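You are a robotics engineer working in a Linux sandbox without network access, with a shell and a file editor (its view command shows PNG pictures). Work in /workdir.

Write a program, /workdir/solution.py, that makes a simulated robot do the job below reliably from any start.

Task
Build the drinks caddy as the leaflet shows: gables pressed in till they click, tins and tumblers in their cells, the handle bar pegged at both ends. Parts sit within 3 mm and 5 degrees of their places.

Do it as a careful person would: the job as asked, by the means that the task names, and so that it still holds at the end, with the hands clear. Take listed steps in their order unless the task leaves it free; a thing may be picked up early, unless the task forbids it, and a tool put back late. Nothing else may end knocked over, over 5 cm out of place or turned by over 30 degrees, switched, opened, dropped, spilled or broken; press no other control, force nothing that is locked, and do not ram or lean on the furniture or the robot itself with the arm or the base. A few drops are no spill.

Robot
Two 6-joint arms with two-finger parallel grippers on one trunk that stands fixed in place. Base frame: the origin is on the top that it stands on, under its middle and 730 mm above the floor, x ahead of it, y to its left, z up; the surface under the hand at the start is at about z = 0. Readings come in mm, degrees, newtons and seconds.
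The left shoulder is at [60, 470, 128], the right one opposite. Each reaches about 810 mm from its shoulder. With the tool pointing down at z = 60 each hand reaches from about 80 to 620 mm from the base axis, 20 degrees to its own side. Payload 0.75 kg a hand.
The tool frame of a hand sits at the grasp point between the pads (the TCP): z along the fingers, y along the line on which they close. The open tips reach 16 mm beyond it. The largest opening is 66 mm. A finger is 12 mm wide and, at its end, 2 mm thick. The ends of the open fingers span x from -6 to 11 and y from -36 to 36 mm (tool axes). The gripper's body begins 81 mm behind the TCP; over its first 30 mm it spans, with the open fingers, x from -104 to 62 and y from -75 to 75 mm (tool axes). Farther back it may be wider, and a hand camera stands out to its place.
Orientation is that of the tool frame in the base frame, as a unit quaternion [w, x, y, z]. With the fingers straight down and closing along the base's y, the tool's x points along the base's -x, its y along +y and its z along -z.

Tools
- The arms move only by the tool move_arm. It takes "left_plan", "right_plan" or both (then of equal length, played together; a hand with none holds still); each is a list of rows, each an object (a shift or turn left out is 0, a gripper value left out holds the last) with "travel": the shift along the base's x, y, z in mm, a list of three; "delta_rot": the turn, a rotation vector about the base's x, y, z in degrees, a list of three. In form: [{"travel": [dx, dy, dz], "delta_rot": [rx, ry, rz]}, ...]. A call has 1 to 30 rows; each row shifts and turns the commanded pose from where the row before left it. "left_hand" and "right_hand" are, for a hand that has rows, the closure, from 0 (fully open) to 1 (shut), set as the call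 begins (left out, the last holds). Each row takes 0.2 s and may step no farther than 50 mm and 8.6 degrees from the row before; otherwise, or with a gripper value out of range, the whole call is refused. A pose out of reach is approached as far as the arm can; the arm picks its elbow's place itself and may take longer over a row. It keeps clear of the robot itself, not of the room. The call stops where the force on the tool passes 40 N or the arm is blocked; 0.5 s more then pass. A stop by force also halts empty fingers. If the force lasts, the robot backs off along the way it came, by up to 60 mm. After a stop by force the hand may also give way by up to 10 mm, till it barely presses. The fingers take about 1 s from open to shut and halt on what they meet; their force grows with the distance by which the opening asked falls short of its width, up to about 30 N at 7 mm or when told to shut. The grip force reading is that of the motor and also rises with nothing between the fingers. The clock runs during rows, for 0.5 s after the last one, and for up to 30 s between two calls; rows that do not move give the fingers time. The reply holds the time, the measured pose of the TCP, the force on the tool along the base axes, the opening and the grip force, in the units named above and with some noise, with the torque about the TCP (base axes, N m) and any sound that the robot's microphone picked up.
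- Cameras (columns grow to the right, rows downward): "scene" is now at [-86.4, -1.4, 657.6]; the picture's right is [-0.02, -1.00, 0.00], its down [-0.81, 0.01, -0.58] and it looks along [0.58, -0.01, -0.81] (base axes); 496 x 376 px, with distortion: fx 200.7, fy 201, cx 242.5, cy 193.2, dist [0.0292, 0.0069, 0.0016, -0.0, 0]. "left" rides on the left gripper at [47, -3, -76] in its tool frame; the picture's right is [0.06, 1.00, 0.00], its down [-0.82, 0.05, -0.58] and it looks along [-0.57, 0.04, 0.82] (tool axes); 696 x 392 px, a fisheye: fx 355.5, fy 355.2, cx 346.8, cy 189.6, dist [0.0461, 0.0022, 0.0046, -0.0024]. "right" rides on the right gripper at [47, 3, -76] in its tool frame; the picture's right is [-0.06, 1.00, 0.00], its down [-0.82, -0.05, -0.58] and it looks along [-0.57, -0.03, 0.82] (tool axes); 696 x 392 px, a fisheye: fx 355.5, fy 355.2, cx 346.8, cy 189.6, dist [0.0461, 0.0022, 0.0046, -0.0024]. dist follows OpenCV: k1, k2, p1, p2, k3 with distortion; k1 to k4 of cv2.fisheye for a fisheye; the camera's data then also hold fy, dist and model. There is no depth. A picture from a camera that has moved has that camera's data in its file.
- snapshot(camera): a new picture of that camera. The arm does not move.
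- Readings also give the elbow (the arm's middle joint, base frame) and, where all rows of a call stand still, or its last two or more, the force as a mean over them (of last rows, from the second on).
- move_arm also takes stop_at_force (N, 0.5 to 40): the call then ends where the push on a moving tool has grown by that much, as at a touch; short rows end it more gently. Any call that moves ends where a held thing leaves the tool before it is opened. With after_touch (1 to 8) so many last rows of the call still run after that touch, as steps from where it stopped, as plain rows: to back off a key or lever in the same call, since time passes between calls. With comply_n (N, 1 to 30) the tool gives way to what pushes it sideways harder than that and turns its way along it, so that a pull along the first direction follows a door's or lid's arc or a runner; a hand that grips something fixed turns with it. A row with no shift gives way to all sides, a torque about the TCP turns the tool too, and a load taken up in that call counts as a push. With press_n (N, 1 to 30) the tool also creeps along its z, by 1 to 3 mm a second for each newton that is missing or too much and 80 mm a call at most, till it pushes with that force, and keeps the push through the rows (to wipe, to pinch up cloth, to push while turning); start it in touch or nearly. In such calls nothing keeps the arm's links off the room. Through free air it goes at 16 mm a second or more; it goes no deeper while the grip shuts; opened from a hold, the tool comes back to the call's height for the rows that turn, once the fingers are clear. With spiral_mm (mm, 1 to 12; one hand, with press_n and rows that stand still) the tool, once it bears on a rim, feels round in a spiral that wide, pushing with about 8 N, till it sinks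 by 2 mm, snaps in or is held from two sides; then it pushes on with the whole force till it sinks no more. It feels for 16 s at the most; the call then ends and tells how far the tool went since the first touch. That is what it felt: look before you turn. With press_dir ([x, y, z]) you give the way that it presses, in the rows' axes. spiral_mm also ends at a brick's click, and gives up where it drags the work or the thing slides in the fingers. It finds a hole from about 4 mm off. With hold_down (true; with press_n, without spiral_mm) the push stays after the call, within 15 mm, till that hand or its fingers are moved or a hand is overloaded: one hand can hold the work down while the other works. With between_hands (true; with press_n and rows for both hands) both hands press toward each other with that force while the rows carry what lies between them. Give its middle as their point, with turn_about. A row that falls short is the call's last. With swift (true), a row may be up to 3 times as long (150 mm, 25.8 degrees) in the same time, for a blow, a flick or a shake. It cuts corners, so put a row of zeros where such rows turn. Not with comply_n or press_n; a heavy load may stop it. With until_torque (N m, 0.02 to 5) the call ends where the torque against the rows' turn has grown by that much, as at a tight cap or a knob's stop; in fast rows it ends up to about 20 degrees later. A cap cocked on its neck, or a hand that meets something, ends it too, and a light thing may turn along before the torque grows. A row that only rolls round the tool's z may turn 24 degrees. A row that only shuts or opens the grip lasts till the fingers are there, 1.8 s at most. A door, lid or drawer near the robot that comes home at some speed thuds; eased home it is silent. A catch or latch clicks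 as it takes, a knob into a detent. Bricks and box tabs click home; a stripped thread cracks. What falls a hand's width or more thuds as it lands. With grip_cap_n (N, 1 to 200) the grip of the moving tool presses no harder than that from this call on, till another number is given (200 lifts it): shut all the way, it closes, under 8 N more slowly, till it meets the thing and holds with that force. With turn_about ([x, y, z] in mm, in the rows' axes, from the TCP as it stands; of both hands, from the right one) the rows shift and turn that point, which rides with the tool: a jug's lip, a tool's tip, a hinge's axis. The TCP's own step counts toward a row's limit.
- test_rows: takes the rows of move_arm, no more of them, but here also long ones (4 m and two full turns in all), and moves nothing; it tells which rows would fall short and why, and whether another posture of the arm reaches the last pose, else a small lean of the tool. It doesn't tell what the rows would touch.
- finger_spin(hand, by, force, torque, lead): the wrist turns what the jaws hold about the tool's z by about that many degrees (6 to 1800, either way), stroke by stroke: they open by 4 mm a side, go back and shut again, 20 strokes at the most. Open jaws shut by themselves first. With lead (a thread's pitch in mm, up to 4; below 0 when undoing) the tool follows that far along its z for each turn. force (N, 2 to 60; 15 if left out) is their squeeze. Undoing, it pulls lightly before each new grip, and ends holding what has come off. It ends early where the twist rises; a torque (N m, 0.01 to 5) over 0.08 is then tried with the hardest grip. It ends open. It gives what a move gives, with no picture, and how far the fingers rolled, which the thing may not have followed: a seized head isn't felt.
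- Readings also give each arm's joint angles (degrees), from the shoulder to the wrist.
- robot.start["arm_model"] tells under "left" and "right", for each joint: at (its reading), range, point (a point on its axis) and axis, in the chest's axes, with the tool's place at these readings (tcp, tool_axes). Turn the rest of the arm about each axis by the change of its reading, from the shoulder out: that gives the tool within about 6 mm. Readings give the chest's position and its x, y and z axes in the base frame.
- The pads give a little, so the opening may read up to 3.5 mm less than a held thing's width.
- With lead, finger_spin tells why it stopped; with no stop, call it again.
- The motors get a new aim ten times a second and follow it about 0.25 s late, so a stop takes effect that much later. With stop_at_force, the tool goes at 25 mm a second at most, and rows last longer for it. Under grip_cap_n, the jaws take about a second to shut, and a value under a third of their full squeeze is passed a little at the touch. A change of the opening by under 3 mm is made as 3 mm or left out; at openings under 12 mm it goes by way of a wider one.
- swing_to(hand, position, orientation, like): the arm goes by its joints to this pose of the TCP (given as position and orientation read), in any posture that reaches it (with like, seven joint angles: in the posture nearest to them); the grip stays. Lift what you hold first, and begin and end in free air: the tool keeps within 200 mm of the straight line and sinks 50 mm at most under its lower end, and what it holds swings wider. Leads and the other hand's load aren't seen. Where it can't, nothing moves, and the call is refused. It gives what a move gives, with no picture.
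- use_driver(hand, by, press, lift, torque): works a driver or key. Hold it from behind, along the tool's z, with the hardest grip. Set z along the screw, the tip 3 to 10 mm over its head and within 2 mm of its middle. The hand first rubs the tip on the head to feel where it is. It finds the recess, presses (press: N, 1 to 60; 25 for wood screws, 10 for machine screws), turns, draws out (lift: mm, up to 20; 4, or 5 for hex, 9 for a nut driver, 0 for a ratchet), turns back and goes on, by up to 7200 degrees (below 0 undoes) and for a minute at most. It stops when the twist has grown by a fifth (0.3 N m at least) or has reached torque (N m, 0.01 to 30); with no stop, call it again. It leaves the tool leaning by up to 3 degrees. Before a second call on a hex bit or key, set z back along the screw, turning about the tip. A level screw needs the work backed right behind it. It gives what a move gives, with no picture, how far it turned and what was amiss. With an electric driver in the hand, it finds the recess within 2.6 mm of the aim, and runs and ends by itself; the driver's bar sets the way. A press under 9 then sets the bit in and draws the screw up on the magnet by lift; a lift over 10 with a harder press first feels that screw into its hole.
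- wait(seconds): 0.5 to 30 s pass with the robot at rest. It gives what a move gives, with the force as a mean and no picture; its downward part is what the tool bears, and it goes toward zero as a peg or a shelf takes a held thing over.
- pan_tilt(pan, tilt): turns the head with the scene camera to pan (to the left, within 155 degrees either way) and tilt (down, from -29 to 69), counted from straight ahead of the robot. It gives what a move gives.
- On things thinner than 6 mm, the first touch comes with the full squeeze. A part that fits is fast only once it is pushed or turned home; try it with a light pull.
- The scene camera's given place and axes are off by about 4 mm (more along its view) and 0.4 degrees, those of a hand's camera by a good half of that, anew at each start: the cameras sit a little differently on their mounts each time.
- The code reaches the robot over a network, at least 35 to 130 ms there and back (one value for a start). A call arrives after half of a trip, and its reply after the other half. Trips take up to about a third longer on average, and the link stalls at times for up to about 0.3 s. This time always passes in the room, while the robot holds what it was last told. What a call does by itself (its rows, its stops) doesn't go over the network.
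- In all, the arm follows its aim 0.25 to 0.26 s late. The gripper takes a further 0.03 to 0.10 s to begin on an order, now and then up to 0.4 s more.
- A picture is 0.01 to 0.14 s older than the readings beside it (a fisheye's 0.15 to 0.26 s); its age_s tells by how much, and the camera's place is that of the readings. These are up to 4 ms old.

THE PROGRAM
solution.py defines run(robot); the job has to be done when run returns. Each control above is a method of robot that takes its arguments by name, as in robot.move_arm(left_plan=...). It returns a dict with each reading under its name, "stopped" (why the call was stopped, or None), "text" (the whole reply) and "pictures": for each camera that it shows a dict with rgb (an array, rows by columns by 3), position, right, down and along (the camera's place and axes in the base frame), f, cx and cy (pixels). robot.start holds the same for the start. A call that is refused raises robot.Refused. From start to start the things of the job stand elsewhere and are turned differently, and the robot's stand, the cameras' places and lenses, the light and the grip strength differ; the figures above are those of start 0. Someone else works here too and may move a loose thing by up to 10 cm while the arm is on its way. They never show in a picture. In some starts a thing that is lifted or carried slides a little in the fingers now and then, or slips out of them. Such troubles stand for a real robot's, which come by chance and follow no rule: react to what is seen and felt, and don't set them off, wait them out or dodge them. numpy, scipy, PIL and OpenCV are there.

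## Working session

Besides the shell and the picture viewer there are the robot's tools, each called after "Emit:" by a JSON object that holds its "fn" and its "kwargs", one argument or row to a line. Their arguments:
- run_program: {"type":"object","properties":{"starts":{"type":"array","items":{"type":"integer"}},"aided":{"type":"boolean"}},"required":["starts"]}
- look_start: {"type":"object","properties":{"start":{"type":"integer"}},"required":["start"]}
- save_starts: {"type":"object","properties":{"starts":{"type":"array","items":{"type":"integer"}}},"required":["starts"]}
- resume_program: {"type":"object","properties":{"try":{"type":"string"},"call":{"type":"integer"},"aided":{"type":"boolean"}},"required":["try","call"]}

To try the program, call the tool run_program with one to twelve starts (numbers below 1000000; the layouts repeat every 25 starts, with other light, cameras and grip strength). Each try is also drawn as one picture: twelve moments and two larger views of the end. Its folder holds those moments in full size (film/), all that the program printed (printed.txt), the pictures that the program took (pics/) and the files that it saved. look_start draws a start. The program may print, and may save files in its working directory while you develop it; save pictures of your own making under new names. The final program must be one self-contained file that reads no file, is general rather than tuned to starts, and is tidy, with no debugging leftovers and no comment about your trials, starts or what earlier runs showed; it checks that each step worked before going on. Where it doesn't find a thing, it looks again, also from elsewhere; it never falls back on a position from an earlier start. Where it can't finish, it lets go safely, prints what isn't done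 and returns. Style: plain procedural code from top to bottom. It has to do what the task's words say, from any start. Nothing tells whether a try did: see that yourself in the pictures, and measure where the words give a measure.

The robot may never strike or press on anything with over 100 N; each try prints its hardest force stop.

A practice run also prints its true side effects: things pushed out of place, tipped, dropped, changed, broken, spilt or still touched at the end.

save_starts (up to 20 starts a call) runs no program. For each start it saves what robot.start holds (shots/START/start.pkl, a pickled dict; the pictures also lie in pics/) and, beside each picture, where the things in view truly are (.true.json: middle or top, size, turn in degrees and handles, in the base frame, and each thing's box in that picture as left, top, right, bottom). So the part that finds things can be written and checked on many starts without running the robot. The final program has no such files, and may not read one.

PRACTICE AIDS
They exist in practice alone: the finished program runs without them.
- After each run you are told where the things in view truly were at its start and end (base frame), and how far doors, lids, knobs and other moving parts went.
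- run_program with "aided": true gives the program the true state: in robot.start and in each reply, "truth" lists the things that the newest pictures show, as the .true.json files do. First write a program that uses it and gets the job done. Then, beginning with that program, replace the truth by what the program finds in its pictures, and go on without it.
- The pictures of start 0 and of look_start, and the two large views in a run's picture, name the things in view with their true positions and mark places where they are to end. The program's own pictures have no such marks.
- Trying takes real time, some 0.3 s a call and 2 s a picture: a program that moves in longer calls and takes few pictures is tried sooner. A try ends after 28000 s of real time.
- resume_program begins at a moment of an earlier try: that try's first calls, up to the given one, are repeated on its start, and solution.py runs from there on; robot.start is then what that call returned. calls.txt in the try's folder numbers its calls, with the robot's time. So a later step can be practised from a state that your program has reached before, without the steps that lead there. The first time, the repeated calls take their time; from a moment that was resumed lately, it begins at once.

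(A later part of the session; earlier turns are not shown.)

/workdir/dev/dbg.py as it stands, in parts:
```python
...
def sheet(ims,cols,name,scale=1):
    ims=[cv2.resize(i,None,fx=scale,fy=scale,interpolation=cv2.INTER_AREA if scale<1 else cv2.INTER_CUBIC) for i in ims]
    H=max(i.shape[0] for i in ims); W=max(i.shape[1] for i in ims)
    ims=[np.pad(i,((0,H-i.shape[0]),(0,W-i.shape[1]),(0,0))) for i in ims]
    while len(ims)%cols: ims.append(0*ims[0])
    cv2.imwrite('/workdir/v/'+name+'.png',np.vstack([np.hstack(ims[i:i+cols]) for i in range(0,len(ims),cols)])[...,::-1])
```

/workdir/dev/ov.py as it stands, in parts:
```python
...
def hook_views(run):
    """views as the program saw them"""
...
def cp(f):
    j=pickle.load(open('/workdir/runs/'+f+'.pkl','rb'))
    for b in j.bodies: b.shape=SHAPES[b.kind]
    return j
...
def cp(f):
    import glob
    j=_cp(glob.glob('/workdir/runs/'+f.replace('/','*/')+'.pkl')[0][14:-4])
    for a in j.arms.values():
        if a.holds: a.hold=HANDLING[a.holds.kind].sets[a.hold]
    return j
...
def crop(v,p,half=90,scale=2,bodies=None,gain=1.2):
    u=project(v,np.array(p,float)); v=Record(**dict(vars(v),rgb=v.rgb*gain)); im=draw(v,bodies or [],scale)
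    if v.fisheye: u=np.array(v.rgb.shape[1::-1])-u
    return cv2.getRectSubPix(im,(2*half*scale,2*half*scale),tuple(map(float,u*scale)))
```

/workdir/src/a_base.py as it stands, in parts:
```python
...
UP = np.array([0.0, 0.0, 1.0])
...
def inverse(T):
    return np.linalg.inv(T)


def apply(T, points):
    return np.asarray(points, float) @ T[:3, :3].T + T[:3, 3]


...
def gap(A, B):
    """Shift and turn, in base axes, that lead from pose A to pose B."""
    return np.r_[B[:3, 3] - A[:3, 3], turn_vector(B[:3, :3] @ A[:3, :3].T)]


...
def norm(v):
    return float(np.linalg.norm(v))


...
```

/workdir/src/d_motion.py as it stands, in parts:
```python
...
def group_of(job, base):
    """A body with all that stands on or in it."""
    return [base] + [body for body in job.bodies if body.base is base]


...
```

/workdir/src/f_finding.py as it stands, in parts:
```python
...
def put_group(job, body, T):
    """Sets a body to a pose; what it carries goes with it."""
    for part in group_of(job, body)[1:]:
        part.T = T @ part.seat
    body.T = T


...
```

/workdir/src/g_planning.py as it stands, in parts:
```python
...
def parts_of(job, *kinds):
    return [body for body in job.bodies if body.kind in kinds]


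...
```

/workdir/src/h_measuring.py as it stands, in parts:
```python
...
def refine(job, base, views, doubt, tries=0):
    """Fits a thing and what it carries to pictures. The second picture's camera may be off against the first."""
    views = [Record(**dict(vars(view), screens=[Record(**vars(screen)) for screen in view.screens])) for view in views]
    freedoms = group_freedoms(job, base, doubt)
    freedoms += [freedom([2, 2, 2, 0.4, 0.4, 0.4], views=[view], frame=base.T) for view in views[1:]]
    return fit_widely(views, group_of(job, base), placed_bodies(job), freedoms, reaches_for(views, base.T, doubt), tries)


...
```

Emit:
{"fn": "run_program", "kwargs": {
  "starts": [160,161,162,163,164,165,166,167,168,169]
}}

```text
start 160: the program ran to its end; ended at 1441 s after 736 calls; force stops 0; side effects: none; picture: runs/051_start160/film.png
truly, at the start (base frame, mm): caddy floor middle [261.0, 24.0, 6.0], turned -84.0 degrees; divider middle [185.0, 247.0, 41.0], turned -116.0 degrees; side rail middle [189.0, -277.0, 35.0], turned -92.0 degrees; handle peg middle [351.0, -245.0, 26.0], turned 164.0 degrees; divider middle [166.0, 206.0, 41.0], turned -116.0 degrees; side rail middle [234.0, -278.0, 35.0], turned -92.0 degrees; handle peg middle [329.0, -310.0, 40.0], turned 88.0 degrees; middle rail middle [279.0, -279.0, 35.0], turned -92.0 degrees; handle bar middle [445.0, -12.0, 8.0], turned -66.0 degrees; orange powder tin middle [429.0, 262.0, 44.0], turned 104.0 degrees; steel tumbler middle [413.0, -195.0, 42.0], turned 127.0 degrees; lemon powder tin middle [402.0, 172.0, 44.0], turned 88.0 degrees; steel tumbler middle [415.0, -294.0, 42.0], turned 135.0 degrees; berry powder tin middle [315.0, 437.0, 44.0], turned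 -48.0 degrees; steel tumbler middle [477.0, -384.0, 42.0], turned -150.0 degrees; gable middle [224.0, 328.0, 89.0], turned -116.0 degrees
truly, at the end (base frame, mm): caddy floor middle [251.0, 3.0, 6.0], turned -128.0 degrees; divider middle [272.0, 29.0, 32.0], turned 52.0 degrees; side rail middle [304.0, -38.0, 37.0], turned -128.0 degrees; handle peg middle [320.0, 90.0, 148.0], turned 35.0 degrees; divider middle [231.0, -23.0, 32.0], turned 52.0 degrees; side rail middle [199.0, 43.0, 37.0], turned -128.0 degrees; handle peg middle [183.0, -84.0, 148.0], turned 10.0 degrees; middle rail middle [251.0, 3.0, 37.0], turned -128.0 degrees; handle bar middle [251.0, 3.0, 140.0], turned -128.0 degrees; orange powder tin middle [185.0, -29.0, 56.0], turned 6.0 degrees; steel tumbler middle [319.0, 35.0, 54.0], turned 113.0 degrees; lemon powder tin middle [225.0, 23.0, 56.0], turned 129.0 degrees; steel tumbler middle [236.0, -69.0, 54.0], turned -121.0 degrees; berry powder tin middle [265.0, 77.0, 56.0], turned 155.0 degrees; steel tumbler middle [278.0, -16.0, 54.0], turned -109.0 degrees; gable middle [312.0, 81.0, 80.0], turned 52.0 degrees
Trying again: the divider slipped out of the fingers.
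Trying again: the tumbler has slid in the fingers.
BUILT

start 161: the program ran to its end; ended at 1463 s after 736 calls; force stops 0; side effects: none; picture: runs/051_start161/film.png
truly, at the start (base frame, mm): caddy floor middle [178.0, -13.0, 6.0], turned -103.0 degrees; divider middle [203.0, 224.0, 41.0], turned -115.0 degrees; side rail middle [212.0, -336.0, 35.0], turned -55.0 degrees; handle peg middle [310.0, -232.0, 40.0], turned 125.0 degrees; divider middle [184.0, 184.0, 41.0], turned -115.0 degrees; side rail middle [249.0, -310.0, 35.0], turned -55.0 degrees; handle peg middle [311.0, -284.0, 33.0], turned 66.0 degrees; middle rail middle [285.0, -286.0, 35.0], turned -55.0 degrees; handle bar middle [410.0, 18.0, 8.0], turned -139.0 degrees; orange powder tin middle [369.0, 304.0, 44.0], turned -38.0 degrees; steel tumbler middle [450.0, -184.0, 42.0], turned -74.0 degrees; lemon powder tin middle [355.0, 196.0, 44.0], turned 105.0 degrees; steel tumbler middle [566.0, -283.0, 42.0], turned -161.0 degrees; berry powder tin middle [392.0, 437.0, 44.0], turned -14.0 degrees; steel tumbler middle [522.0, -391.0, 42.0], turned -20.0 degrees; gable middle [242.0, 306.0, 89.0], turned -115.0 degrees
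truly, at the end (base frame, mm): caddy floor middle [210.0, 3.0, 6.0], turned -101.0 degrees; divider middle [217.0, 36.0, 32.0], turned -101.0 degrees; side rail middle [275.0, -9.0, 37.0], turned -101.0 degrees; handle peg middle [232.0, 112.0, 148.0], turned 94.0 degrees; divider middle [204.0, -29.0, 32.0], turned -101.0 degrees; side rail middle [145.0, 16.0, 37.0], turned -101.0 degrees; handle peg middle [189.0, -106.0, 148.0], turned 22.0 degrees; middle rail middle [211.0, 4.0, 37.0], turned -101.0 degrees; handle bar middle [210.0, 3.0, 140.0], turned -101.0 degrees; orange powder tin middle [166.0, -55.0, 56.0], turned -176.0 degrees; steel tumbler middle [242.0, -3.0, 54.0], turned 149.0 degrees; lemon powder tin middle [178.0, 9.0, 56.0], turned 16.0 degrees; steel tumbler middle [256.0, 62.0, 54.0], turned -100.0 degrees; berry powder tin middle [191.0, 74.0, 56.0], turned 137.0 degrees; steel tumbler middle [229.0, -68.0, 54.0], turned -123.0 degrees; gable middle [191.0, -94.0, 80.0], turned 79.0 degrees
Trying again: a pose is out of the left arm's reach.
Trying again: a pose is out of the left arm's reach.
Trying again: the peg is gone from its place.
BUILT

start 162: the program ran to its end; ended at 1450 s after 750 calls; force stops 0; side effects: none; picture: runs/051_start162/film.png
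truly, at the start (base frame, mm): caddy floor middle [317.0, 87.0, 6.0], turned -1.0 degrees; divider middle [268.0, 308.0, 41.0], turned -88.0 degrees; side rail middle [98.0, -161.0, 35.0], turned -92.0 degrees; handle peg middle [240.0, -78.0, 18.0], turned 89.0 degrees; divider middle [269.0, 263.0, 41.0], turned -88.0 degrees; side rail middle [143.0, -162.0, 35.0], turned -92.0 degrees; handle peg middle [393.0, -231.0, 26.0], turned 157.0 degrees; middle rail middle [188.0, -164.0, 35.0], turned -92.0 degrees; handle bar middle [488.0, 68.0, 8.0], turned 94.0 degrees; orange powder tin middle [435.0, 337.0, 44.0], turned 80.0 degrees; steel tumbler middle [344.0, -105.0, 42.0], turned 154.0 degrees; lemon powder tin middle [403.0, 251.0, 44.0], turned 112.0 degrees; steel tumbler middle [501.0, -196.0, 42.0], turned 132.0 degrees; berry powder tin middle [400.0, 568.0, 44.0], turned 47.0 degrees; steel tumbler middle [583.0, -303.0, 42.0], turned 83.0 degrees; gable middle [265.0, 398.0, 89.0], turned -88.0 degrees
truly, at the end (base frame, mm): caddy floor middle [198.0, 80.0, 6.0], turned 79.0 degrees; divider middle [204.0, 113.0, 32.0], turned -101.0 degrees; side rail middle [133.0, 93.0, 37.0], turned -101.0 degrees; handle peg middle [219.0, 188.0, 148.0], turned 32.0 degrees; divider middle [191.0, 48.0, 32.0], turned -101.0 degrees; side rail middle [263.0, 67.0, 37.0], turned -101.0 degrees; handle peg middle [176.0, -30.0, 148.0], turned 128.0 degrees; middle rail middle [198.0, 80.0, 37.0], turned -101.0 degrees; handle bar middle [197.0, 80.0, 140.0], turned 79.0 degrees; orange powder tin middle [243.0, 138.0, 56.0], turned 138.0 degrees; steel tumbler middle [178.0, 152.0, 54.0], turned -116.0 degrees; lemon powder tin middle [231.0, 74.0,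 56.0], turned -28.0 degrees; steel tumbler middle [153.0, 22.0, 54.0], turned 9.0 degrees; berry powder tin middle [217.0, 9.0, 56.0], turned -136.0 degrees; steel tumbler middle [166.0, 86.0, 54.0], turned 116.0 degrees; gable middle [217.0, 178.0, 80.0], turned -101.0 degrees
Trying again: the side rail slipped out of the fingers.
Trying again: the side rail is gone from its place.
Trying again: the bar is not where it was.
BUILT

start 163: the program ran to its end; ended at 1373 s after 714 calls; force stops 0; side effects: none; picture: runs/051_start163/film.png
truly, at the start (base frame, mm): caddy floor middle [235.0, 75.0, 6.0], turned -107.0 degrees; divider middle [284.0, 332.0, 41.0], turned -106.0 degrees; side rail middle [127.0, -218.0, 35.0], turned -77.0 degrees; handle peg middle [269.0, -128.0, 18.0], turned -136.0 degrees; divider middle [271.0, 289.0, 41.0], turned -106.0 degrees; side rail middle [171.0, -208.0, 35.0], turned -77.0 degrees; handle peg middle [236.0, -171.0, 18.0], turned -169.0 degrees; middle rail middle [215.0, -197.0, 35.0], turned -77.0 degrees; handle bar middle [434.0, 71.0, 8.0], turned 97.0 degrees; orange powder tin middle [462.0, 380.0, 44.0], turned 166.0 degrees; steel tumbler middle [408.0, -149.0, 42.0], turned 46.0 degrees; lemon powder tin middle [466.0, 263.0, 44.0], turned 171.0 degrees; steel tumbler middle [506.0, -207.0, 42.0], turned -42.0 degrees; berry powder tin middle [404.0, 593.0, 44.0], turned -24.0 degrees; steel tumbler middle [362.0, -328.0, 42.0], turned 125.0 degrees; gable middle [309.0, 418.0, 89.0], turned -106.0 degrees
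truly, at the end (base frame, mm): caddy floor middle [214.0, 61.0, 6.0], turned -127.0 degrees; divider middle [194.0, 35.0, 32.0], turned -127.0 degrees; side rail middle [267.0, 21.0, 37.0], turned -127.0 degrees; handle peg middle [146.0, -28.0, 148.0], turned 174.0 degrees; divider middle [235.0, 88.0, 32.0], turned -127.0 degrees; side rail middle [162.0, 101.0, 37.0], turned -127.0 degrees; handle peg middle [281.0, 149.0, 148.0], turned 82.0 degrees; middle rail middle [215.0, 61.0, 37.0], turned -127.0 degrees; handle bar middle [214.0, 60.0, 140.0], turned 53.0 degrees; orange powder tin middle [148.0, 29.0, 56.0], turned 144.0 degrees; steel tumbler middle [240.0, 40.0, 54.0], turned 89.0 degrees; lemon powder tin middle [188.0, 82.0, 56.0], turned 19.0 degrees; steel tumbler middle [281.0, 93.0, 54.0], turned 51.0 degrees; berry powder tin middle [226.0, 134.0, 56.0], turned 37.0 degrees; steel tumbler middle [201.0, -10.0, 54.0], turned 33.0 degrees; gable middle [154.0, -18.0, 80.0], turned -128.0 degrees
Trying again: the orange tin has slid in the fingers.
BUILT

start 164: the program ran to its end; ended at 1335 s after 686 calls; force stops 0; side effects: none; picture: runs/051_start164/film.png
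truly, at the start (base frame, mm): caddy floor middle [239.0, 159.0, 6.0], turned -177.0 degrees; divider middle [261.0, 334.0, 41.0], turned -94.0 degrees; side rail middle [119.0, -190.0, 35.0], turned -85.0 degrees; handle peg middle [231.0, -117.0, 18.0], turned 180.0 degrees; divider middle [258.0, 289.0, 41.0], turned -94.0 degrees; side rail middle [164.0, -186.0, 35.0], turned -85.0 degrees; handle peg middle [245.0, -223.0, 40.0], turned -1.0 degrees; middle rail middle [209.0, -182.0, 35.0], turned -85.0 degrees; handle bar middle [404.0, 68.0, 8.0], turned -96.0 degrees; orange powder tin middle [528.0, 418.0, 44.0], turned 108.0 degrees; steel tumbler middle [355.0, -107.0, 42.0], turned -176.0 degrees; lemon powder tin middle [408.0, 309.0, 44.0], turned 55.0 degrees; steel tumbler middle [483.0, -109.0, 42.0], turned -164.0 degrees; berry powder tin middle [408.0, 418.0, 44.0], turned 141.0 degrees; steel tumbler middle [537.0, -326.0, 42.0], turned -49.0 degrees; gable middle [268.0, 424.0, 89.0], turned -94.0 degrees
truly, at the end (base frame, mm): caddy floor middle [186.0, 59.0, 6.0], turned -102.0 degrees; divider middle [193.0, 91.0, 32.0], turned 78.0 degrees; side rail middle [251.0, 45.0, 37.0], turned -102.0 degrees; handle peg middle [211.0, 169.0, 148.0], turned -178.0 degrees; divider middle [179.0, 27.0, 32.0], turned -102.0 degrees; side rail middle [121.0, 73.0, 37.0], turned -102.0 degrees; handle peg middle [161.0, -49.0, 148.0], turned -4.0 degrees; middle rail middle [186.0, 59.0, 37.0], turned -102.0 degrees; handle bar middle [186.0, 60.0, 140.0], turned -103.0 degrees; orange powder tin middle [138.0, -1.0, 56.0], turned 19.0 degrees; steel tumbler middle [203.0, -13.0, 54.0], turned 32.0 degrees; lemon powder tin middle [154.0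, 66.0, 56.0], turned 15.0 degrees; steel tumbler middle [233.0, 117.0, 54.0], turned -122.0 degrees; berry powder tin middle [168.0, 130.0, 56.0], turned 82.0 degrees; steel tumbler middle [218.0, 52.0, 54.0], turned 82.0 degrees; gable middle [207.0, 156.0, 80.0], turned -102.0 degrees
Trying again: the peg is gone from its place.
BUILT

start 165: the program ran to its end; ended at 1392 s after 757 calls; force stops 0; side effects: none; picture: runs/051_start165/film.png
truly, at the start (base frame, mm): caddy floor middle [224.0, 25.0, 6.0], turned -4.0 degrees; divider middle [252.0, 248.0, 41.0], turned -110.0 degrees; side rail middle [152.0, -266.0, 35.0], turned -74.0 degrees; handle peg middle [278.0, -199.0, 40.0], turned 106.0 degrees; divider middle [237.0, 205.0, 41.0], turned -110.0 degrees; side rail middle [195.0, -254.0, 35.0], turned -74.0 degrees; handle peg middle [295.0, -257.0, 40.0], turned 106.0 degrees; middle rail middle [239.0, -241.0, 35.0], turned -74.0 degrees; handle bar middle [485.0, 25.0, 8.0], turned -86.0 degrees; orange powder tin middle [496.0, 292.0, 44.0], turned 3.0 degrees; steel tumbler middle [408.0, -73.0, 42.0], turned -168.0 degrees; lemon powder tin middle [404.0, 159.0, 44.0], turned 118.0 degrees; steel tumbler middle [435.0, -210.0, 42.0], turned -94.0 degrees; berry powder tin middle [453.0, 408.0, 44.0], turned -135.0 degrees; steel tumbler middle [567.0, -328.0, 42.0], turned -70.0 degrees; gable middle [283.0, 332.0, 89.0], turned -110.0 degrees
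truly, at the end (base frame, mm): caddy floor middle [216.0, 18.0, 6.0], turned 56.0 degrees; divider middle [235.0, 45.0, 32.0], turned 56.0 degrees; side rail middle [162.0, 55.0, 37.0], turned -124.0 degrees; handle peg middle [279.0, 109.0, 148.0], turned 71.0 degrees; divider middle [198.0, -10.0, 32.0], turned -124.0 degrees; side rail middle [271.0, -19.0, 37.0], turned -124.0 degrees; handle peg middle [153.0, -74.0, 148.0], turned 21.0 degrees; middle rail middle [216.0, 18.0, 37.0], turned -124.0 degrees; handle bar middle [216.0, 17.0, 140.0], turned -124.0 degrees; orange powder tin middle [152.0, -19.0, 56.0], turned -51.0 degrees; steel tumbler middle [244.0, -2.0, 54.0], turned -110.0 degrees; lemon powder tin middle [190.0, 34.0, 56.0], turned 64.0 degrees; steel tumbler middle [207.0, -54.0, 54.0], turned 16.0 degrees; berry powder tin middle [224.0, 90.0, 56.0], turned -146.0 degrees; steel tumbler middle [281.0, 54.0, 54.0], turned -17.0 degrees; gable middle [272.0, 100.0, 80.0], turned -124.0 degrees
Trying again: the lemon tin is out of reach with this grip.
Trying again: the tumbler slipped out of the fingers.
BUILT

start 166: the program ran to its end; ended at 1690 s after 822 calls; force stops 0; side effects: none; picture: runs/051_start166/film.png
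truly, at the start (base frame, mm): caddy floor middle [231.0, 72.0, 6.0], turned 178.0 degrees; divider middle [252.0, 280.0, 41.0], turned -95.0 degrees; side rail middle [114.0, -161.0, 35.0], turned -96.0 degrees; handle peg middle [271.0, -175.0, 40.0], turned 173.0 degrees; divider middle [249.0, 235.0, 41.0], turned -95.0 degrees; side rail middle [159.0, -165.0, 35.0], turned -96.0 degrees; handle peg middle [245.0, -228.0, 40.0], turned 7.0 degrees; middle rail middle [204.0, -170.0, 35.0], turned -96.0 degrees; handle bar middle [422.0, 115.0, 8.0], turned -97.0 degrees; orange powder tin middle [490.0, 421.0, 44.0], turned 98.0 degrees; steel tumbler middle [466.0, -109.0, 42.0], turned 110.0 degrees; lemon powder tin middle [408.0, 301.0, 44.0], turned 145.0 degrees; steel tumbler middle [488.0, -226.0, 42.0], turned -73.0 degrees; berry powder tin middle [364.0, 584.0, 44.0], turned 66.0 degrees; steel tumbler middle [568.0, -305.0, 42.0], turned 100.0 degrees; gable middle [260.0, 370.0, 89.0], turned -95.0 degrees
truly, at the end (base frame, mm): caddy floor middle [237.0, 60.0, 6.0], turned 153.0 degrees; divider middle [266.0, 45.0, 32.0], turned 153.0 degrees; side rail middle [206.0, 1.0, 37.0], turned 153.0 degrees; handle peg middle [139.0, 111.0, 148.0], turned -141.0 degrees; divider middle [207.0, 75.0, 32.0], turned 153.0 degrees; side rail middle [267.0, 119.0, 37.0], turned -27.0 degrees; handle peg middle [336.0, 10.0, 148.0], turned 168.0 degrees; middle rail middle [236.0, 60.0, 37.0], turned -27.0 degrees; handle bar middle [238.0, 60.0, 140.0], turned -27.0 degrees; orange powder tin middle [191.0, 119.0, 56.0], turned -22.0 degrees; steel tumbler middle [163.0, 62.0, 54.0], turned -171.0 degrees; lemon powder tin middle [253.0, 90.0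, 56.0], turned 99.0 degrees; steel tumbler middle [285.0, 2.0, 54.0], turned -80.0 degrees; berry powder tin middle [311.0, 60.0, 56.0], turned -98.0 degrees; steel tumbler middle [224.0, 30.0, 58.0], turned 153.0 degrees; gable middle [325.0, 15.0, 80.0], turned -27.0 degrees
Trying again: the tumbler is off its place.
Trying again: the fingers met something on their way to the tumbler.
Trying again: the fingers met something on their way to the tumbler.
Trying again: the tumbler is off its place.
Trying again: the fingers met something on their way to the tumbler.
Trying again: the tumbler is gone from its place.
Trying again: no arm can get at the tumbler.
FAILED Trouble('no arm can get at the tumbler')

start 167: the program ran to its end; ended at 1357 s after 770 calls; force stops 0; side effects: none; picture: runs/051_start167/film.png
truly, at the start (base frame, mm): caddy floor middle [222.0, 101.0, 6.0], turned 139.0 degrees; divider middle [264.0, 325.0, 41.0], turned -85.0 degrees; side rail middle [147.0, -211.0, 35.0], turned -89.0 degrees; handle peg middle [305.0, -149.0, 18.0], turned 96.0 degrees; divider middle [268.0, 280.0, 41.0], turned -85.0 degrees; side rail middle [192.0, -211.0, 35.0], turned -89.0 degrees; handle peg middle [324.0, -214.0, 27.0], turned -78.0 degrees; middle rail middle [237.0, -210.0, 35.0], turned -89.0 degrees; handle bar middle [459.0, 119.0, 8.0], turned -80.0 degrees; orange powder tin middle [417.0, 399.0, 44.0], turned 119.0 degrees; steel tumbler middle [414.0, -102.0, 42.0], turned 115.0 degrees; lemon powder tin middle [426.0, 300.0, 44.0], turned 146.0 degrees; steel tumbler middle [373.0, -210.0, 42.0], turned 102.0 degrees; berry powder tin middle [378.0, 561.0, 44.0], turned -34.0 degrees; steel tumbler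 middle [546.0, -178.0, 42.0], turned -109.0 degrees; gable middle [256.0, 415.0, 89.0], turned -85.0 degrees
truly, at the end (base frame, mm): caddy floor middle [228.0, 37.0, 6.0], turned 61.0 degrees; divider middle [212.0, 8.0, 32.0], turned 61.0 degrees; side rail middle [170.0, 69.0, 37.0], turned -119.0 degrees; handle peg middle [281.0, 134.0, 148.0], turned 167.0 degrees; divider middle [244.0, 66.0, 32.0], turned -119.0 degrees; side rail middle [286.0, 5.0, 37.0], turned -119.0 degrees; handle peg middle [173.0, -61.0, 148.0], turned -66.0 degrees; middle rail middle [229.0, 37.0, 37.0], turned -119.0 degrees; handle bar middle [227.0, 36.0, 140.0], turned -119.0 degrees; orange powder tin middle [167.0, -4.0, 56.0], turned 118.0 degrees; steel tumbler middle [257.0, 22.0, 54.0], turned 171.0 degrees; lemon powder tin middle [200.0, 54.0, 56.0], turned -8.0 degrees; steel tumbler middle [224.0, -36.0, 54.0], turned -157.0 degrees; berry powder tin middle [230.0, 112.0, 56.0], turned -123.0 degrees; steel tumbler middle [291.0, 81.0, 54.0], turned -81.0 degrees; gable middle [276.0, 124.0, 80.0], turned -119.0 degrees
Trying again: the tumbler is not where it was.
Trying again: the peg has turned in the fingers.
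Trying again: the peg is gone from its place.
BUILT

start 168: the program ran to its end; ended at 1615 s after 756 calls; force stops 0; side effects: none; picture: runs/051_start168/film.png
truly, at the start (base frame, mm): caddy floor middle [285.0, -4.0, 6.0], turned -105.0 degrees; divider middle [161.0, 245.0, 41.0], turned -82.0 degrees; side rail middle [212.0, -321.0, 35.0], turned -79.0 degrees; handle peg middle [361.0, -225.0, 26.0], turned -160.0 degrees; divider middle [168.0, 201.0, 41.0], turned -82.0 degrees; side rail middle [256.0, -312.0, 35.0], turned -79.0 degrees; handle peg middle [410.0, -381.0, 26.0], turned 9.0 degrees; middle rail middle [300.0, -304.0, 35.0], turned -79.0 degrees; handle bar middle [466.0, -4.0, 8.0], turned 71.0 degrees; orange powder tin middle [468.0, 270.0, 44.0], turned -121.0 degrees; steel tumbler middle [438.0, -212.0, 42.0], turned -10.0 degrees; lemon powder tin middle [382.0, 218.0, 44.0], turned -91.0 degrees; steel tumbler middle [573.0, -303.0, 42.0], turned -16.0 degrees; berry powder tin middle [318.0, 341.0, 44.0], turned 46.0 degrees; steel tumbler middle [595.0, -401.0, 42.0], turned -132.0 degrees; gable middle [148.0, 334.0, 89.0], turned -82.0 degrees
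truly, at the end (base frame, mm): caddy floor middle [214.0, -22.0, 6.0], turned -128.0 degrees; divider middle [193.0, -49.0, 32.0], turned 52.0 degrees; side rail middle [266.0, -63.0, 37.0], turned -128.0 degrees; handle peg middle [145.0, -109.0, 148.0], turned 162.0 degrees; divider middle [234.0, 4.0, 32.0], turned 52.0 degrees; side rail middle [162.0, 19.0, 37.0], turned -128.0 degrees; handle peg middle [282.0, 66.0, 148.0], turned -34.0 degrees; middle rail middle [214.0, -23.0, 37.0], turned 52.0 degrees; handle bar middle [214.0, -21.0, 140.0], turned 52.0 degrees; orange powder tin middle [149.0, -55.0, 56.0], turned -47.0 degrees; steel tumbler middle [241.0, -41.0, 54.0], turned 118.0 degrees; lemon powder tin middle [188.0, -2.0, 56.0], turned 133.0 degrees; steel tumbler middle [200.0, -94.0, 54.0], turned 156.0 degrees; berry powder tin middle [228.0, 49.0, 56.0], turned -145.0 degrees; steel tumbler middle [281.0, 8.0, 54.0], turned -55.0 degrees; gable middle [152.0, -101.0, 80.0], turned 52.0 degrees
Trying again: the side rail slipped out of the fingers.
Trying again: the side rail has slid in the fingers.
Trying again: the fingers did not get the tumbler.
Trying again: the tumbler is not where it was.
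Trying again: the orange tin is off its place.
Trying again: no arm can get at the orange tin.
Trying again: no arm can get at the orange tin.
Trying again: no arm can get at the orange tin.
Trying again: the orange tin is off its place.
Trying again: no arm can get at the orange tin.
Trying again: no arm can get at the orange tin.
FAILED Trouble('no arm can get at the orange tin')

start 169: the program ran to its end; ended at 1212 s after 667 calls; force stops 0; side effects: none; picture: runs/051_start169/film.png
truly, at the start (base frame, mm): caddy floor middle [223.0, 91.0, 6.0], turned -117.0 degrees; divider middle [247.0, 356.0, 41.0], turned -113.0 degrees; side rail middle [160.0, -257.0, 35.0], turned -64.0 degrees; handle peg middle [375.0, -21.0, 26.0], turned 157.0 degrees; divider middle [229.0, 315.0, 41.0], turned -113.0 degrees; side rail middle [201.0, -238.0, 35.0], turned -64.0 degrees; handle peg middle [299.0, -223.0, 40.0], turned 116.0 degrees; middle rail middle [241.0, -218.0, 35.0], turned -64.0 degrees; handle bar middle [429.0, 72.0, 8.0], turned -99.0 degrees; orange powder tin middle [481.0, 380.0, 44.0], turned 4.0 degrees; steel tumbler middle [451.0, -98.0, 42.0], turned 88.0 degrees; lemon powder tin middle [458.0, 282.0, 44.0], turned -149.0 degrees; steel tumbler middle [431.0, -201.0, 42.0], turned 98.0 degrees; berry powder tin middle [432.0, 469.0, 44.0], turned -78.0 degrees; steel tumbler middle [513.0, -249.0, 42.0], turned -105.0 degrees; gable middle [282.0, 439.0, 89.0], turned -113.0 degrees
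truly, at the end (base frame, mm): caddy floor middle [210.0, 42.0, 6.0], turned -119.0 degrees; divider middle [194.0, 14.0, 32.0], turned -119.0 degrees; side rail middle [268.0, 11.0, 37.0], turned -119.0 degrees; handle peg middle [263.0, 139.0, 148.0], turned 74.0 degrees; divider middle [226.0, 72.0, 32.0], turned -119.0 degrees; side rail middle [152.0, 75.0, 37.0], turned 61.0 degrees; handle peg middle [155.0, -55.0, 148.0], turned 46.0 degrees; middle rail middle [210.0, 42.0, 37.0], turned -119.0 degrees; handle bar middle [209.0, 41.0, 140.0], turned -119.0 degrees; orange powder tin middle [150.0, -1.0, 56.0], turned -107.0 degrees; steel tumbler middle [272.0, 83.0, 54.0], turned 101.0 degrees; lemon powder tin middle [181.0, 59.0, 56.0], turned 68.0 degrees; steel tumbler middle [206.0, -30.0, 54.0], turned -55.0 degrees; berry powder tin middle [214.0, 116.0, 56.0], turned -160.0 degrees; steel tumbler middle [239.0, 26.0, 54.0], turned -37.0 degrees; gable middle [161.0, -44.0, 80.0], turned -119.0 degrees
BUILT
```

```bash
cd /workdir && ./tl 051_start166 "off its place" 42 75 | grep -v "try_pose"
```

```text
tail: invalid number of lines: ‘+-42’
```

```bash
cd /workdir && ./tl 051_start168 "off its place" 22 45 | grep -v "try_pose"
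```

```text
tail: invalid number of lines: ‘+-22’
```

```bash
cd /workdir && ls runs/051_start166 | head -40; tail -5 runs/051_start166/log.txt | cut -c1-200; cat dev/build.py; grep -n "TROUBLE" dev/hook.py
```

```text
calls.txt
cp_143.pkl
cp_176.pkl
cp_209.pkl
cp_276.pkl
cp_312.pkl
cp_347.pkl
cp_382.pkl
cp_425.pkl
cp_463.pkl
cp_499.pkl
cp_540.pkl
cp_55.pkl
cp_583.pkl
cp_632.pkl
cp_668.pkl
cp_709.pkl
cp_733.pkl
cp_741.pkl
cp_789.pkl
cp_808.pkl
cp_812.pkl
cp_817.pkl
cp_821.pkl
cp_86.pkl
film
film.png
fits
log.pkl
log.txt
pics
printed.txt
solution.py
  File "solution.py", line 2787, in pick_up
    raise Trouble(f"no arm can get at the {kind}")
<run_path>.Trouble: no arm can get at the tumbler

[822 1690] cpu 433.562032006
import sys; sys.path.insert(0,'/workdir/dev')
from dbg import source
s=source()
if len(sys.argv)>1:
    s="import os\nos.environ['OMP_NUM_THREADS']=os.environ['OPENBLAS_NUM_THREADS']='1'\n"+s+'\n\n'+open('/workdir/dev/hook.py').read()+'\n'.join(open(f).read() for f in sys.argv[1:] if f!='-')
open('/workdir/solution.py','w').write(s); compile(s,'s','exec')
43:        P('TROUBLE',kind,t,[f.name for f in traceback.extract_tb(t.__traceback__)][2:6]); checkpoint(job); raise
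130:    except Trouble as t: P('TROUBLE',kind,t,'find'); raise
```

```bash
cd /workdir && grep -n "TROUBLE" runs/051_start166/log.txt | cut -c1-100; ./lf 051_start166 655 735 150 "try_pose" | head -70
```

```text
610:[733 1440] TROUBLE tumbler the fingers met something on their way to the tumbler ['pick_up', 'ta
617:[741 1459] TROUBLE tumbler the fingers met something on their way to the tumbler ['pick_up', 'ta
683:[808 1622] TROUBLE tumbler the fingers met something on their way to the tumbler ['pick_up', 'ta
689:[812 1636] TROUBLE tumbler the tumbler is gone from its place ['pick_up', 'take', 'seize', 'conf
694:[817 1650] TROUBLE tumbler no arm can get at the tumbler ['pick_up']
700:[821 1670] TROUBLE tumbler no arm can get at the tumbler ['pick_up']
656 fit 200 measure_hold pe:68 all:78 err 1.6 firm 0.36
656 fit 201 measure_bar ba:79 all:79 err 0.5 firm 0.59
656 bar 3.2 -> 3.7
656 held moved [ 0.1 0.3 -0.4 -0.9 -1.3 -0.7] floor [-0.6 -0.1 0.3] 
657 at 30.5 [-0.2 0. 30.9 -0.2 0.3 0.2] [-0.9 -8.8 0.9]
658 at 28 [ 0.2 -0.1 29.1 -0.3 -0.1 0. ] [-0.4 -3.1 3.6]
659 at 20 [ 0.5 -0.3 18.5 0.2 -0.1 -0.3] [0.2 0.8 3.6]
660 at -1.5 [ 0.7 -0.3 0.3 -0.1 -0.3 -0.4] [-0.8 0.1 8.2]
662 fit 202 measure_hold pe:50 all:78 err 1.3 firm 0.14
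662 fit 203 measure_bar ba:76 all:76 err 0.3 firm 0.40
662 bar 3.7 -> 3.9
662 held moved [-0.4 -0.1 -0.2 -0.1 -1.1 0. ] floor [ 0.3 -0.2 0.1] 
663 at 0 [ 1. -0.2 0.6 -0. -0.2 0. ] [ 0.9 -0.5 5.3]
664 slide bar 3.9 -> 0.4 [-3. 10.6 2.3]
666 let go 13.9 -> 26.9
668 fit 204 confirm all:84 err 1.6 firm 0.68
668 fit 205 measure_bar ba:84 all:84 err 0.5 firm 0.55
668 bar 0.4 -> -0.2
668 fit 206 shows_in_seat all:83 err 0.5 firm 0.43
668 seats [('peg', [-0.3, -0.6, 0.0])]
668 after [234. 60. 153.]
668 ==== peg
668 plan ('right', 45) 2.1s
670 fit 207 confirm pe:69 all:69 err 0.8 firm 0.59
672 fit 208 confirm pe:82 all:82 err 0.6 firm 0.50
672 grasp peg right 16 [ 244.3 -228.1 39.1] lean 5 tool [ 0.35 -0.27 -0.89]
677 got [ 0.2 0.1 0.1 0. -0. 0. ] 13.9
681 fit 209 check_caddy all:75 err 1.0 firm 0.70
684 fit 210 confirm all:79 err 1.1 firm 0.79
684 fit 211 check_swing pe:80 all:80 err 0.9 firm 0.68
687 fit 212 measure_hold pe:82 all:80 err 2.0 firm 0.82
687 fit 213 measure_bar ba:75 all:75 err 0.5 firm 0.60
687 bar -0.2 -> -1.1
687 held moved [ 1.3 0.3 -2.5 -0.9 -1.7 -0.4] floor [-1.5 0.2 0.4] 
688 at 42 [ 0.7 0.8 41.3 -0.1 0.2 0.1] [11.6 14.1 4.2]
689 at 34 [-0.2 -0.1 33.6 -0.1 0.1 -0.1] [6.5 7.7 0.1]
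691 fit 214 measure_hold pe:67 all:81 err 2.0 firm 0.53
691 fit 215 measure_bar ba:87 all:87 err 0.3 firm 0.86
691 bar -1.1 -> -1.8
691 held moved [-1.3 0. -0.1 -0. -4.1 0.2] floor [-0. 0.2 0.4] 
692 at 30.5 [-0.2 -0.1 30.5 0. 0. -0.2] [7.3 9.6 0.8]
693 at 28 [-0.5 0.4 24.9 0.1 0.1 -0. ] [10.6 12.6 2.5]
694 at 20 [-0.4 -0. 24.5 -0.1 0. -0.2] [10.3 9.7 6.6]
695 at 34 [ 0.3 0.1 34.6 0.3 -0.1 -0.1] [ -9.5 -10.4 -4.5]
697 fit 216 measure_hold pe:66 all:81 err 1.7 firm 0.33
697 fit 217 measure_bar ba:87 all:87 err 0.4 firm 0.84
697 bar -1.8 -> -2.0
697 held moved [ 1.4 0.1 -0.3 0. 3.1 -0.1] floor [-0.1 -0.1 -0.3] 
698 at 30.5 [ 0.1 -0.6 29.7 0.1 -0.1 0.2] [ 0.9 -0.9 1.6]
699 at 28 [-0.1 0.6 27.6 0.2 0.1 -0.1] [11.9 13.7 4.1]
700 at 20 [-0.2 0.3 22.2 -0. 0.1 0. ] [ 9.1 11.5 2.3]
701 at -1.5 [ 0.4 0.2 -0.1 -0.2 -0.1 0. ] [8.8 9.8 4.7]
703 fit 218 measure_hold pe:62 all:82 err 2.0 firm 0.36
703 fit 219 measure_bar ba:58 all:58 err 0.2 firm 0.41
703 bar -2.0 -> -1.5
703 held moved [ 0.5 0. 0. -0.1 1.3 -0.1] floor [0.5 0.2 0.3] 
704 at 0 [ 0.4 0.4 1.4 -0.1 -0.3 -0.1] [-6.8 -9.2 -2.9]
705 slide bar -1.5 -> -1.4 [-7.5 -9.6 -2.3]
707 let go 13.9 -> 21.0
709 fit 220 confirm all:81 err 2.4 firm 0.67
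709 fit 221 measure_bar ba:78 all:78 err 0.3 firm 0.59
709 bar -1.4 -> -1.3
709 fit 222 shows_in_seat all:81 err 1.1 firm 0.53
709 seats [('peg', [-0.8, 1.4, -0.9])]
709 after [234. 61. 153.]
714 fit 223 confirm all:78 err 1.6 firm 0.73
714 fit 224 measure_bar ba:83 all:83 err 1.2 firm 0.71
714 bar -1.3 -> -0.6
714 fit 225 shows_in_seat all:78 err 0.6 firm 0.40
714 fit 226 shows_in_seat all:78 err 0.2 firm 0.37
```

```bash
cd /workdir && ./lf 051_start166 714 812 150 "try_pose|shows_in_seat|bar " | head -50; grep "seats" runs/051_start166/log.txt | cut -c1-260 | head -12; ./lf 051_start166 500 540 150 "try_pose|fit " 
```

```text
714 fit 223 confirm all:78 err 1.6 firm 0.73
719 fit 233 confirm all:78 err 1.8 firm 0.72
723 fit 236 confirm all:79 err 1.4 firm 0.76
723 seats [('ora', [0.0, -0.0, -0.0]), ('lem', [0.4, -0.0, -0.0]), ('ber', [-0.6, 0.4, -0.1]), ('tum', [-2.4, 1.9, 1.2]), ('tum', [-0.4, 1.3, 0.0]), (
723 ==== tumbler
723 plan ('right', 146) 6.0s
726 fit 239 confirm tu:91 all:91 err 0.5 firm 0.91
728 fit 240 confirm tu:91 all:91 err 0.4 firm 0.91
728 grasp tumbler right 53 [276.1 2.4 15.7] lean 0 tool [ 0.43 0.27 -0.86]
733 TROUBLE tumbler the fingers met something on their way to the tumbler ['pick_up', 'take', 'seize', 'grasp']
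733 ==== tumbler
733 plan ('right', 157) 6.2s
735 fit 241 confirm tu:91 all:91 err 0.2 firm 0.92
737 fit 242 confirm tu:91 all:91 err 0.2 firm 0.91
737 grasp tumbler right 53 [276.2 3.2 15.8] lean 1 tool [ 0.43 0.27 -0.86]
741 TROUBLE tumbler the fingers met something on their way to the tumbler ['pick_up', 'take', 'seize', 'grasp']
746 patch [276. 3. 57.] tumbler (([277., 4., 15.]), ([-0., 0., 1.]))
746 ==== tumbler
746 plan ('right', 183) 7.2s
749 fit 243 confirm tu:90 all:90 err 0.6 firm 0.88
751 fit 244 confirm tu:93 all:93 err 0.6 firm 0.93
751 grasp tumbler right 53 [276.5 3.7 15.8] lean 0 tool [ 0.6 0.39 -0.7 ]
756 got [ 0.8 1.5 3.7 -0.3 0.2 0. ] 51.8
760 fit 245 measure_hold tu:39 all:68 err 1.8 firm 0.21
760 held moved [-2.1 0. -2.3 -0.2 -0.5 -0.1] floor [0.8 0.9 0.1] 
761 at 7 [ 1.2 1.9 7.2 0.2 -0.1 -0.1] [ 2.7 10. -2.1]
763 fit 246 measure_hold tu:50 all:65 err 1.7 firm 0.34
763 held moved [-2.4 0.3 1. -0.5 -2.5 0. ] floor [-0.1 0. -0.1] 
764 at 3 [ 1.8 1.9 6.7 0.6 -0.3 -0.1] [ 2.7 7.5 -0.4]
765 at -1.5 [ 3. 2.5 6.3 1. -0.8 -0.3] [ 0.1 -3. 10.6]
767 fit 247 measure_hold tu:48 all:69 err 1.8 firm 0.25
767 held moved [-1.2 -0.1 0.2 1.2 -1.2 0.4] floor [ 0.1 -0.1 -0.1] 
768 at 7 [ 0.9 -0.2 6.4 -0.2 -0.2 -0. ] [ 1.7 10.7 -0.6]
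770 fit 248 measure_hold tu:71 all:70 err 2.4 firm 0.53
770 held moved [-3.5 -0.3 0.7 2.4 -1.1 0.8] floor [-0. 0. -0.] 
771 at 3 [ 1.5 -2.5 4.7 -0.1 -0.1 -0.2] [1.5 9.5 0.3]
772 at -1.5 [ 3.4 -0.7 4.3 0.5 -0.7 -0.3] [1.2 0.6 8.3]
774 fit 249 measure_hold tu:67 all:68 err 1.4 firm 0.51
774 held moved [-0.2 -0. 0.1 0.2 0. -0. ] floor [0.3 0.3 0.4] 
775 at 7 [ 0.1 -2.6 3.9 -0.3 0.2 -0. ] [ 2.3 2.7 -5. ]
777 fit 250 measure_hold tu:65 all:68 err 1.4 firm 0.44
777 held moved [-0.1 0.1 -0. -0.1 0.1 -0. ] floor [ 0.1 0.1 -0.2] 
778 at 3 [ 0.8 -1.1 4.6 0.1 -0.2 -0.2] [-1.5 -7.3 3.7]
780 fit 251 measure_hold tu:64 all:70 err 1.6 firm 0.48
780 held moved [-0. -0. 0.1 -0. 0.2 -0.1] floor [-0.4 -0.3 -0.1] 
781 at 7 [ 0.1 -1.4 5. -0.1 0.2 -0.2] [ 2.4 -0.6 -4.8]
783 fit 252 measure_hold tu:61 all:66 err 1.6 firm 0.41
783 held moved [ 0.1 -0. -0. 0. -0. -0.1] floor [-0.2 0. -0.1] 
784 at 3 [ 1.4 0.6 5.7 0.3 -0.3 -0.1] [ 1.5 -1.6 5.8]
786 fit 253 measure_hold tu:63 all:67 err 1.5 firm 0.51
[382 756] seats [('ora', [-2.0, -0.4, 0.4])]
[425 840] seats [('lem', [1.2, 0.3, 0.1])]
[463 921] seats [('ber', [-0.1, 1.0, -0.3])]
[499 980] seats [('tum', [-0.3, 0.7, 0.6])]
[540 1056] seats [('tum', [-1.5, 1.2, 0.9])]
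[583 1121] seats [('tum', [-0.4, 1.5, 0.2])]
[588 1135] seats [('ora', [-1.1, -0.6, -0.4]), ('lem', [1.2, 0.0, -0.1]), ('ber', [0.3, 0.4, -0.0]), ('tum', [-0.9, 1.3, 0.2]), ('tum', [-1.3, 1.2, -0.2]), ('tum', [-0.9, 0.4, -0.2])]
[632 1215] seats [('bar', [-0.2, 0.1, 0.4])]
[668 1292] seats [('peg', [-0.3, -0.6, 0.0])]
[709 1367] seats [('peg', [-0.8, 1.4, -0.9])]
[723 1412] seats [('ora', [0.0, -0.0, -0.0]), ('lem', [0.4, -0.0, -0.0]), ('ber', [-0.6, 0.4, -0.1]), ('tum', [-2.4, 1.9, 1.2]), ('tum', [-0.4, 1.3, 0.0]), ('tum', [-0.4, 0.5, 0.0]), ('peg', [-0.6, 0.3, 0.3]), ('peg', [-0.3, -0.3, -1.0])]
[789 1555] seats [('tum', [1.0, 1.0, 0.4])]
503 grasp tumbler right 53 [ 485.5 -222.5 1.2] lean 0 tool [ 0.25 -0.03 -0.97]
508 got [ 0.6 0.3 -0.9 0.1 -0.2 0. ] 50.7
517 held moved [-0.6 -0. -3. -1.2 -0.1 0.4] floor [-0.2 0.5 -0.1] 
518 at 91 [-0.2 -0.6 91.3 0.1 0. 0. ] [ 4.7 15.7 2.5]
519 at 58 [-0.2 1.3 56.9 -0. 0. -0.1] [-1.3 -3. -3.2]
521 held moved [ 0. 0. 0.1 -0.1 -0.2 0.1] floor [-0.1 -0. 0.4] 
522 at 54.5 [-0.1 -0.9 55. -0.4 -0. 0.2] [ -3.5 -10.5 -2.3]
523 at 52 [-0.7 -0. 52.2 -0.2 0.1 0.2] [1. 2.4 2.3]
524 at 44 [-0.2 -0.5 45.5 -0.3 0.1 0.2] [0.8 1.3 3. ]
525 at 7 [-0.4 -0.2 8.6 -0.3 0.2 -0. ] [1.2 1.2 3.4]
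527 held moved [-0.3 0.3 0.3 -0.5 -1.1 0.1] floor [-0.1 0.1 -0.2] 
528 at 3 [0.4 0.6 1.7 0.3 0.2 0.1] [-2.1 -7.4 0.4]
529 at -1.5 [0.4 0.5 1.7 0.2 0.2 0.1] [-1.2 -2. 6.7]
531 held moved [ 0. -0. 0. -0.5 -0.2 0.1] floor [0.2 0. 0.3] 
533 let go 50.7 -> 63.7
540 seats [('tum', [-1.5, 1.2, 0.9])]
540 after [233. 61. 153.]
540 ==== tumbler
540 plan ('right', 25) 0.4s
```

```bash
cd /workdir && cat > /tmp/a.py <<'E'
import sys,glob; sys.path.insert(0,'/workdir/dev')
from ov import *
V=hook_views('runs/051_start166')
ims=[]
for c,calls in (('cp_583',(499,585,586,587,588)),('cp_709',(711,712,713,714,716,717,718,719,721,722,723))):
    job=cp('051_start166/'+c); t=parts_of(job,'tumbler')
    t=min(t,key=lambda p:norm(p.T[:2,3]-[277,2]))
    for v in [v for v in V if v.call in calls and v.fisheye]:
        refine(job,job.floor,[v],3,5)
        print(v.call,v.camera,v.T[:3,3].round(),[(p.kind[:3],gap(p.seat,inverse(job.floor.T)@p.T)[:3].round(1).tolist()) for p in parts_of(job,'tumbler')])
        put_group(job,job.floor,job.floor.T)
        ims.append(crop(v,apply(t.T,70*UP),55,3,group_of(job,job.floor)))
sheet(ims,4,'a')
E
python /tmp/a.py
```

```text
499 right [199. -44. 201.] [('tum', [0.4, 0.5, -0.1]), ('tum', [1.0, 0.4, 0.0]), ('tum', [0.4, -0.3, 0.3])]
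586 left [309.  32. 299.] [('tum', [0.9, -0.8, -0.0]), ('tum', [0.8, -0.4, 0.1]), ('tum', [0.3, 0.1, -0.0])]
588 left [292. 158. 395.] [('tum', [0.9, -0.2, 0.0]), ('tum', [1.3, -0.4, -0.0]), ('tum', [0.4, 0.0, -0.1])]
712 left [254. 157. 346.] [('tum', [1.0, -0.8, -0.1]), ('tum', [0.6, -0.9, -0.0]), ('tum', [-0.7, -0.1, -0.0])]
714 left [294.   8. 299.] [('tum', [0.6, 0.2, 0.0]), ('tum', [1.0, -0.6, 0.1]), ('tum', [0.3, -0.2, -0.0])]
716 left [292. -13. 332.] [('tum', [2.2, -0.2, 0.3]), ('tum', [0.8, -0.7, 0.1]), ('tum', [0.5, 0.1, 0.1])]
719 left [153.  51. 294.] [('tum', [1.8, -0.5, -0.0]), ('tum', [-0.0, -0.0, -0.0]), ('tum', [-0.5, 0.3, 0.2])]
721 left [201.  61. 302.] [('tum', [1.6, -0.1, -0.1]), ('tum', [0.0, 0.0, 0.0]), ('tum', [0.0, -0.0, 0.0])]
723 left [327.  -6. 361.] [('tum', [2.1, 0.1, 0.2]), ('tum', [0.7, -1.0, 0.0]), ('tum', [0.3, 0.9, 0.0])]
```

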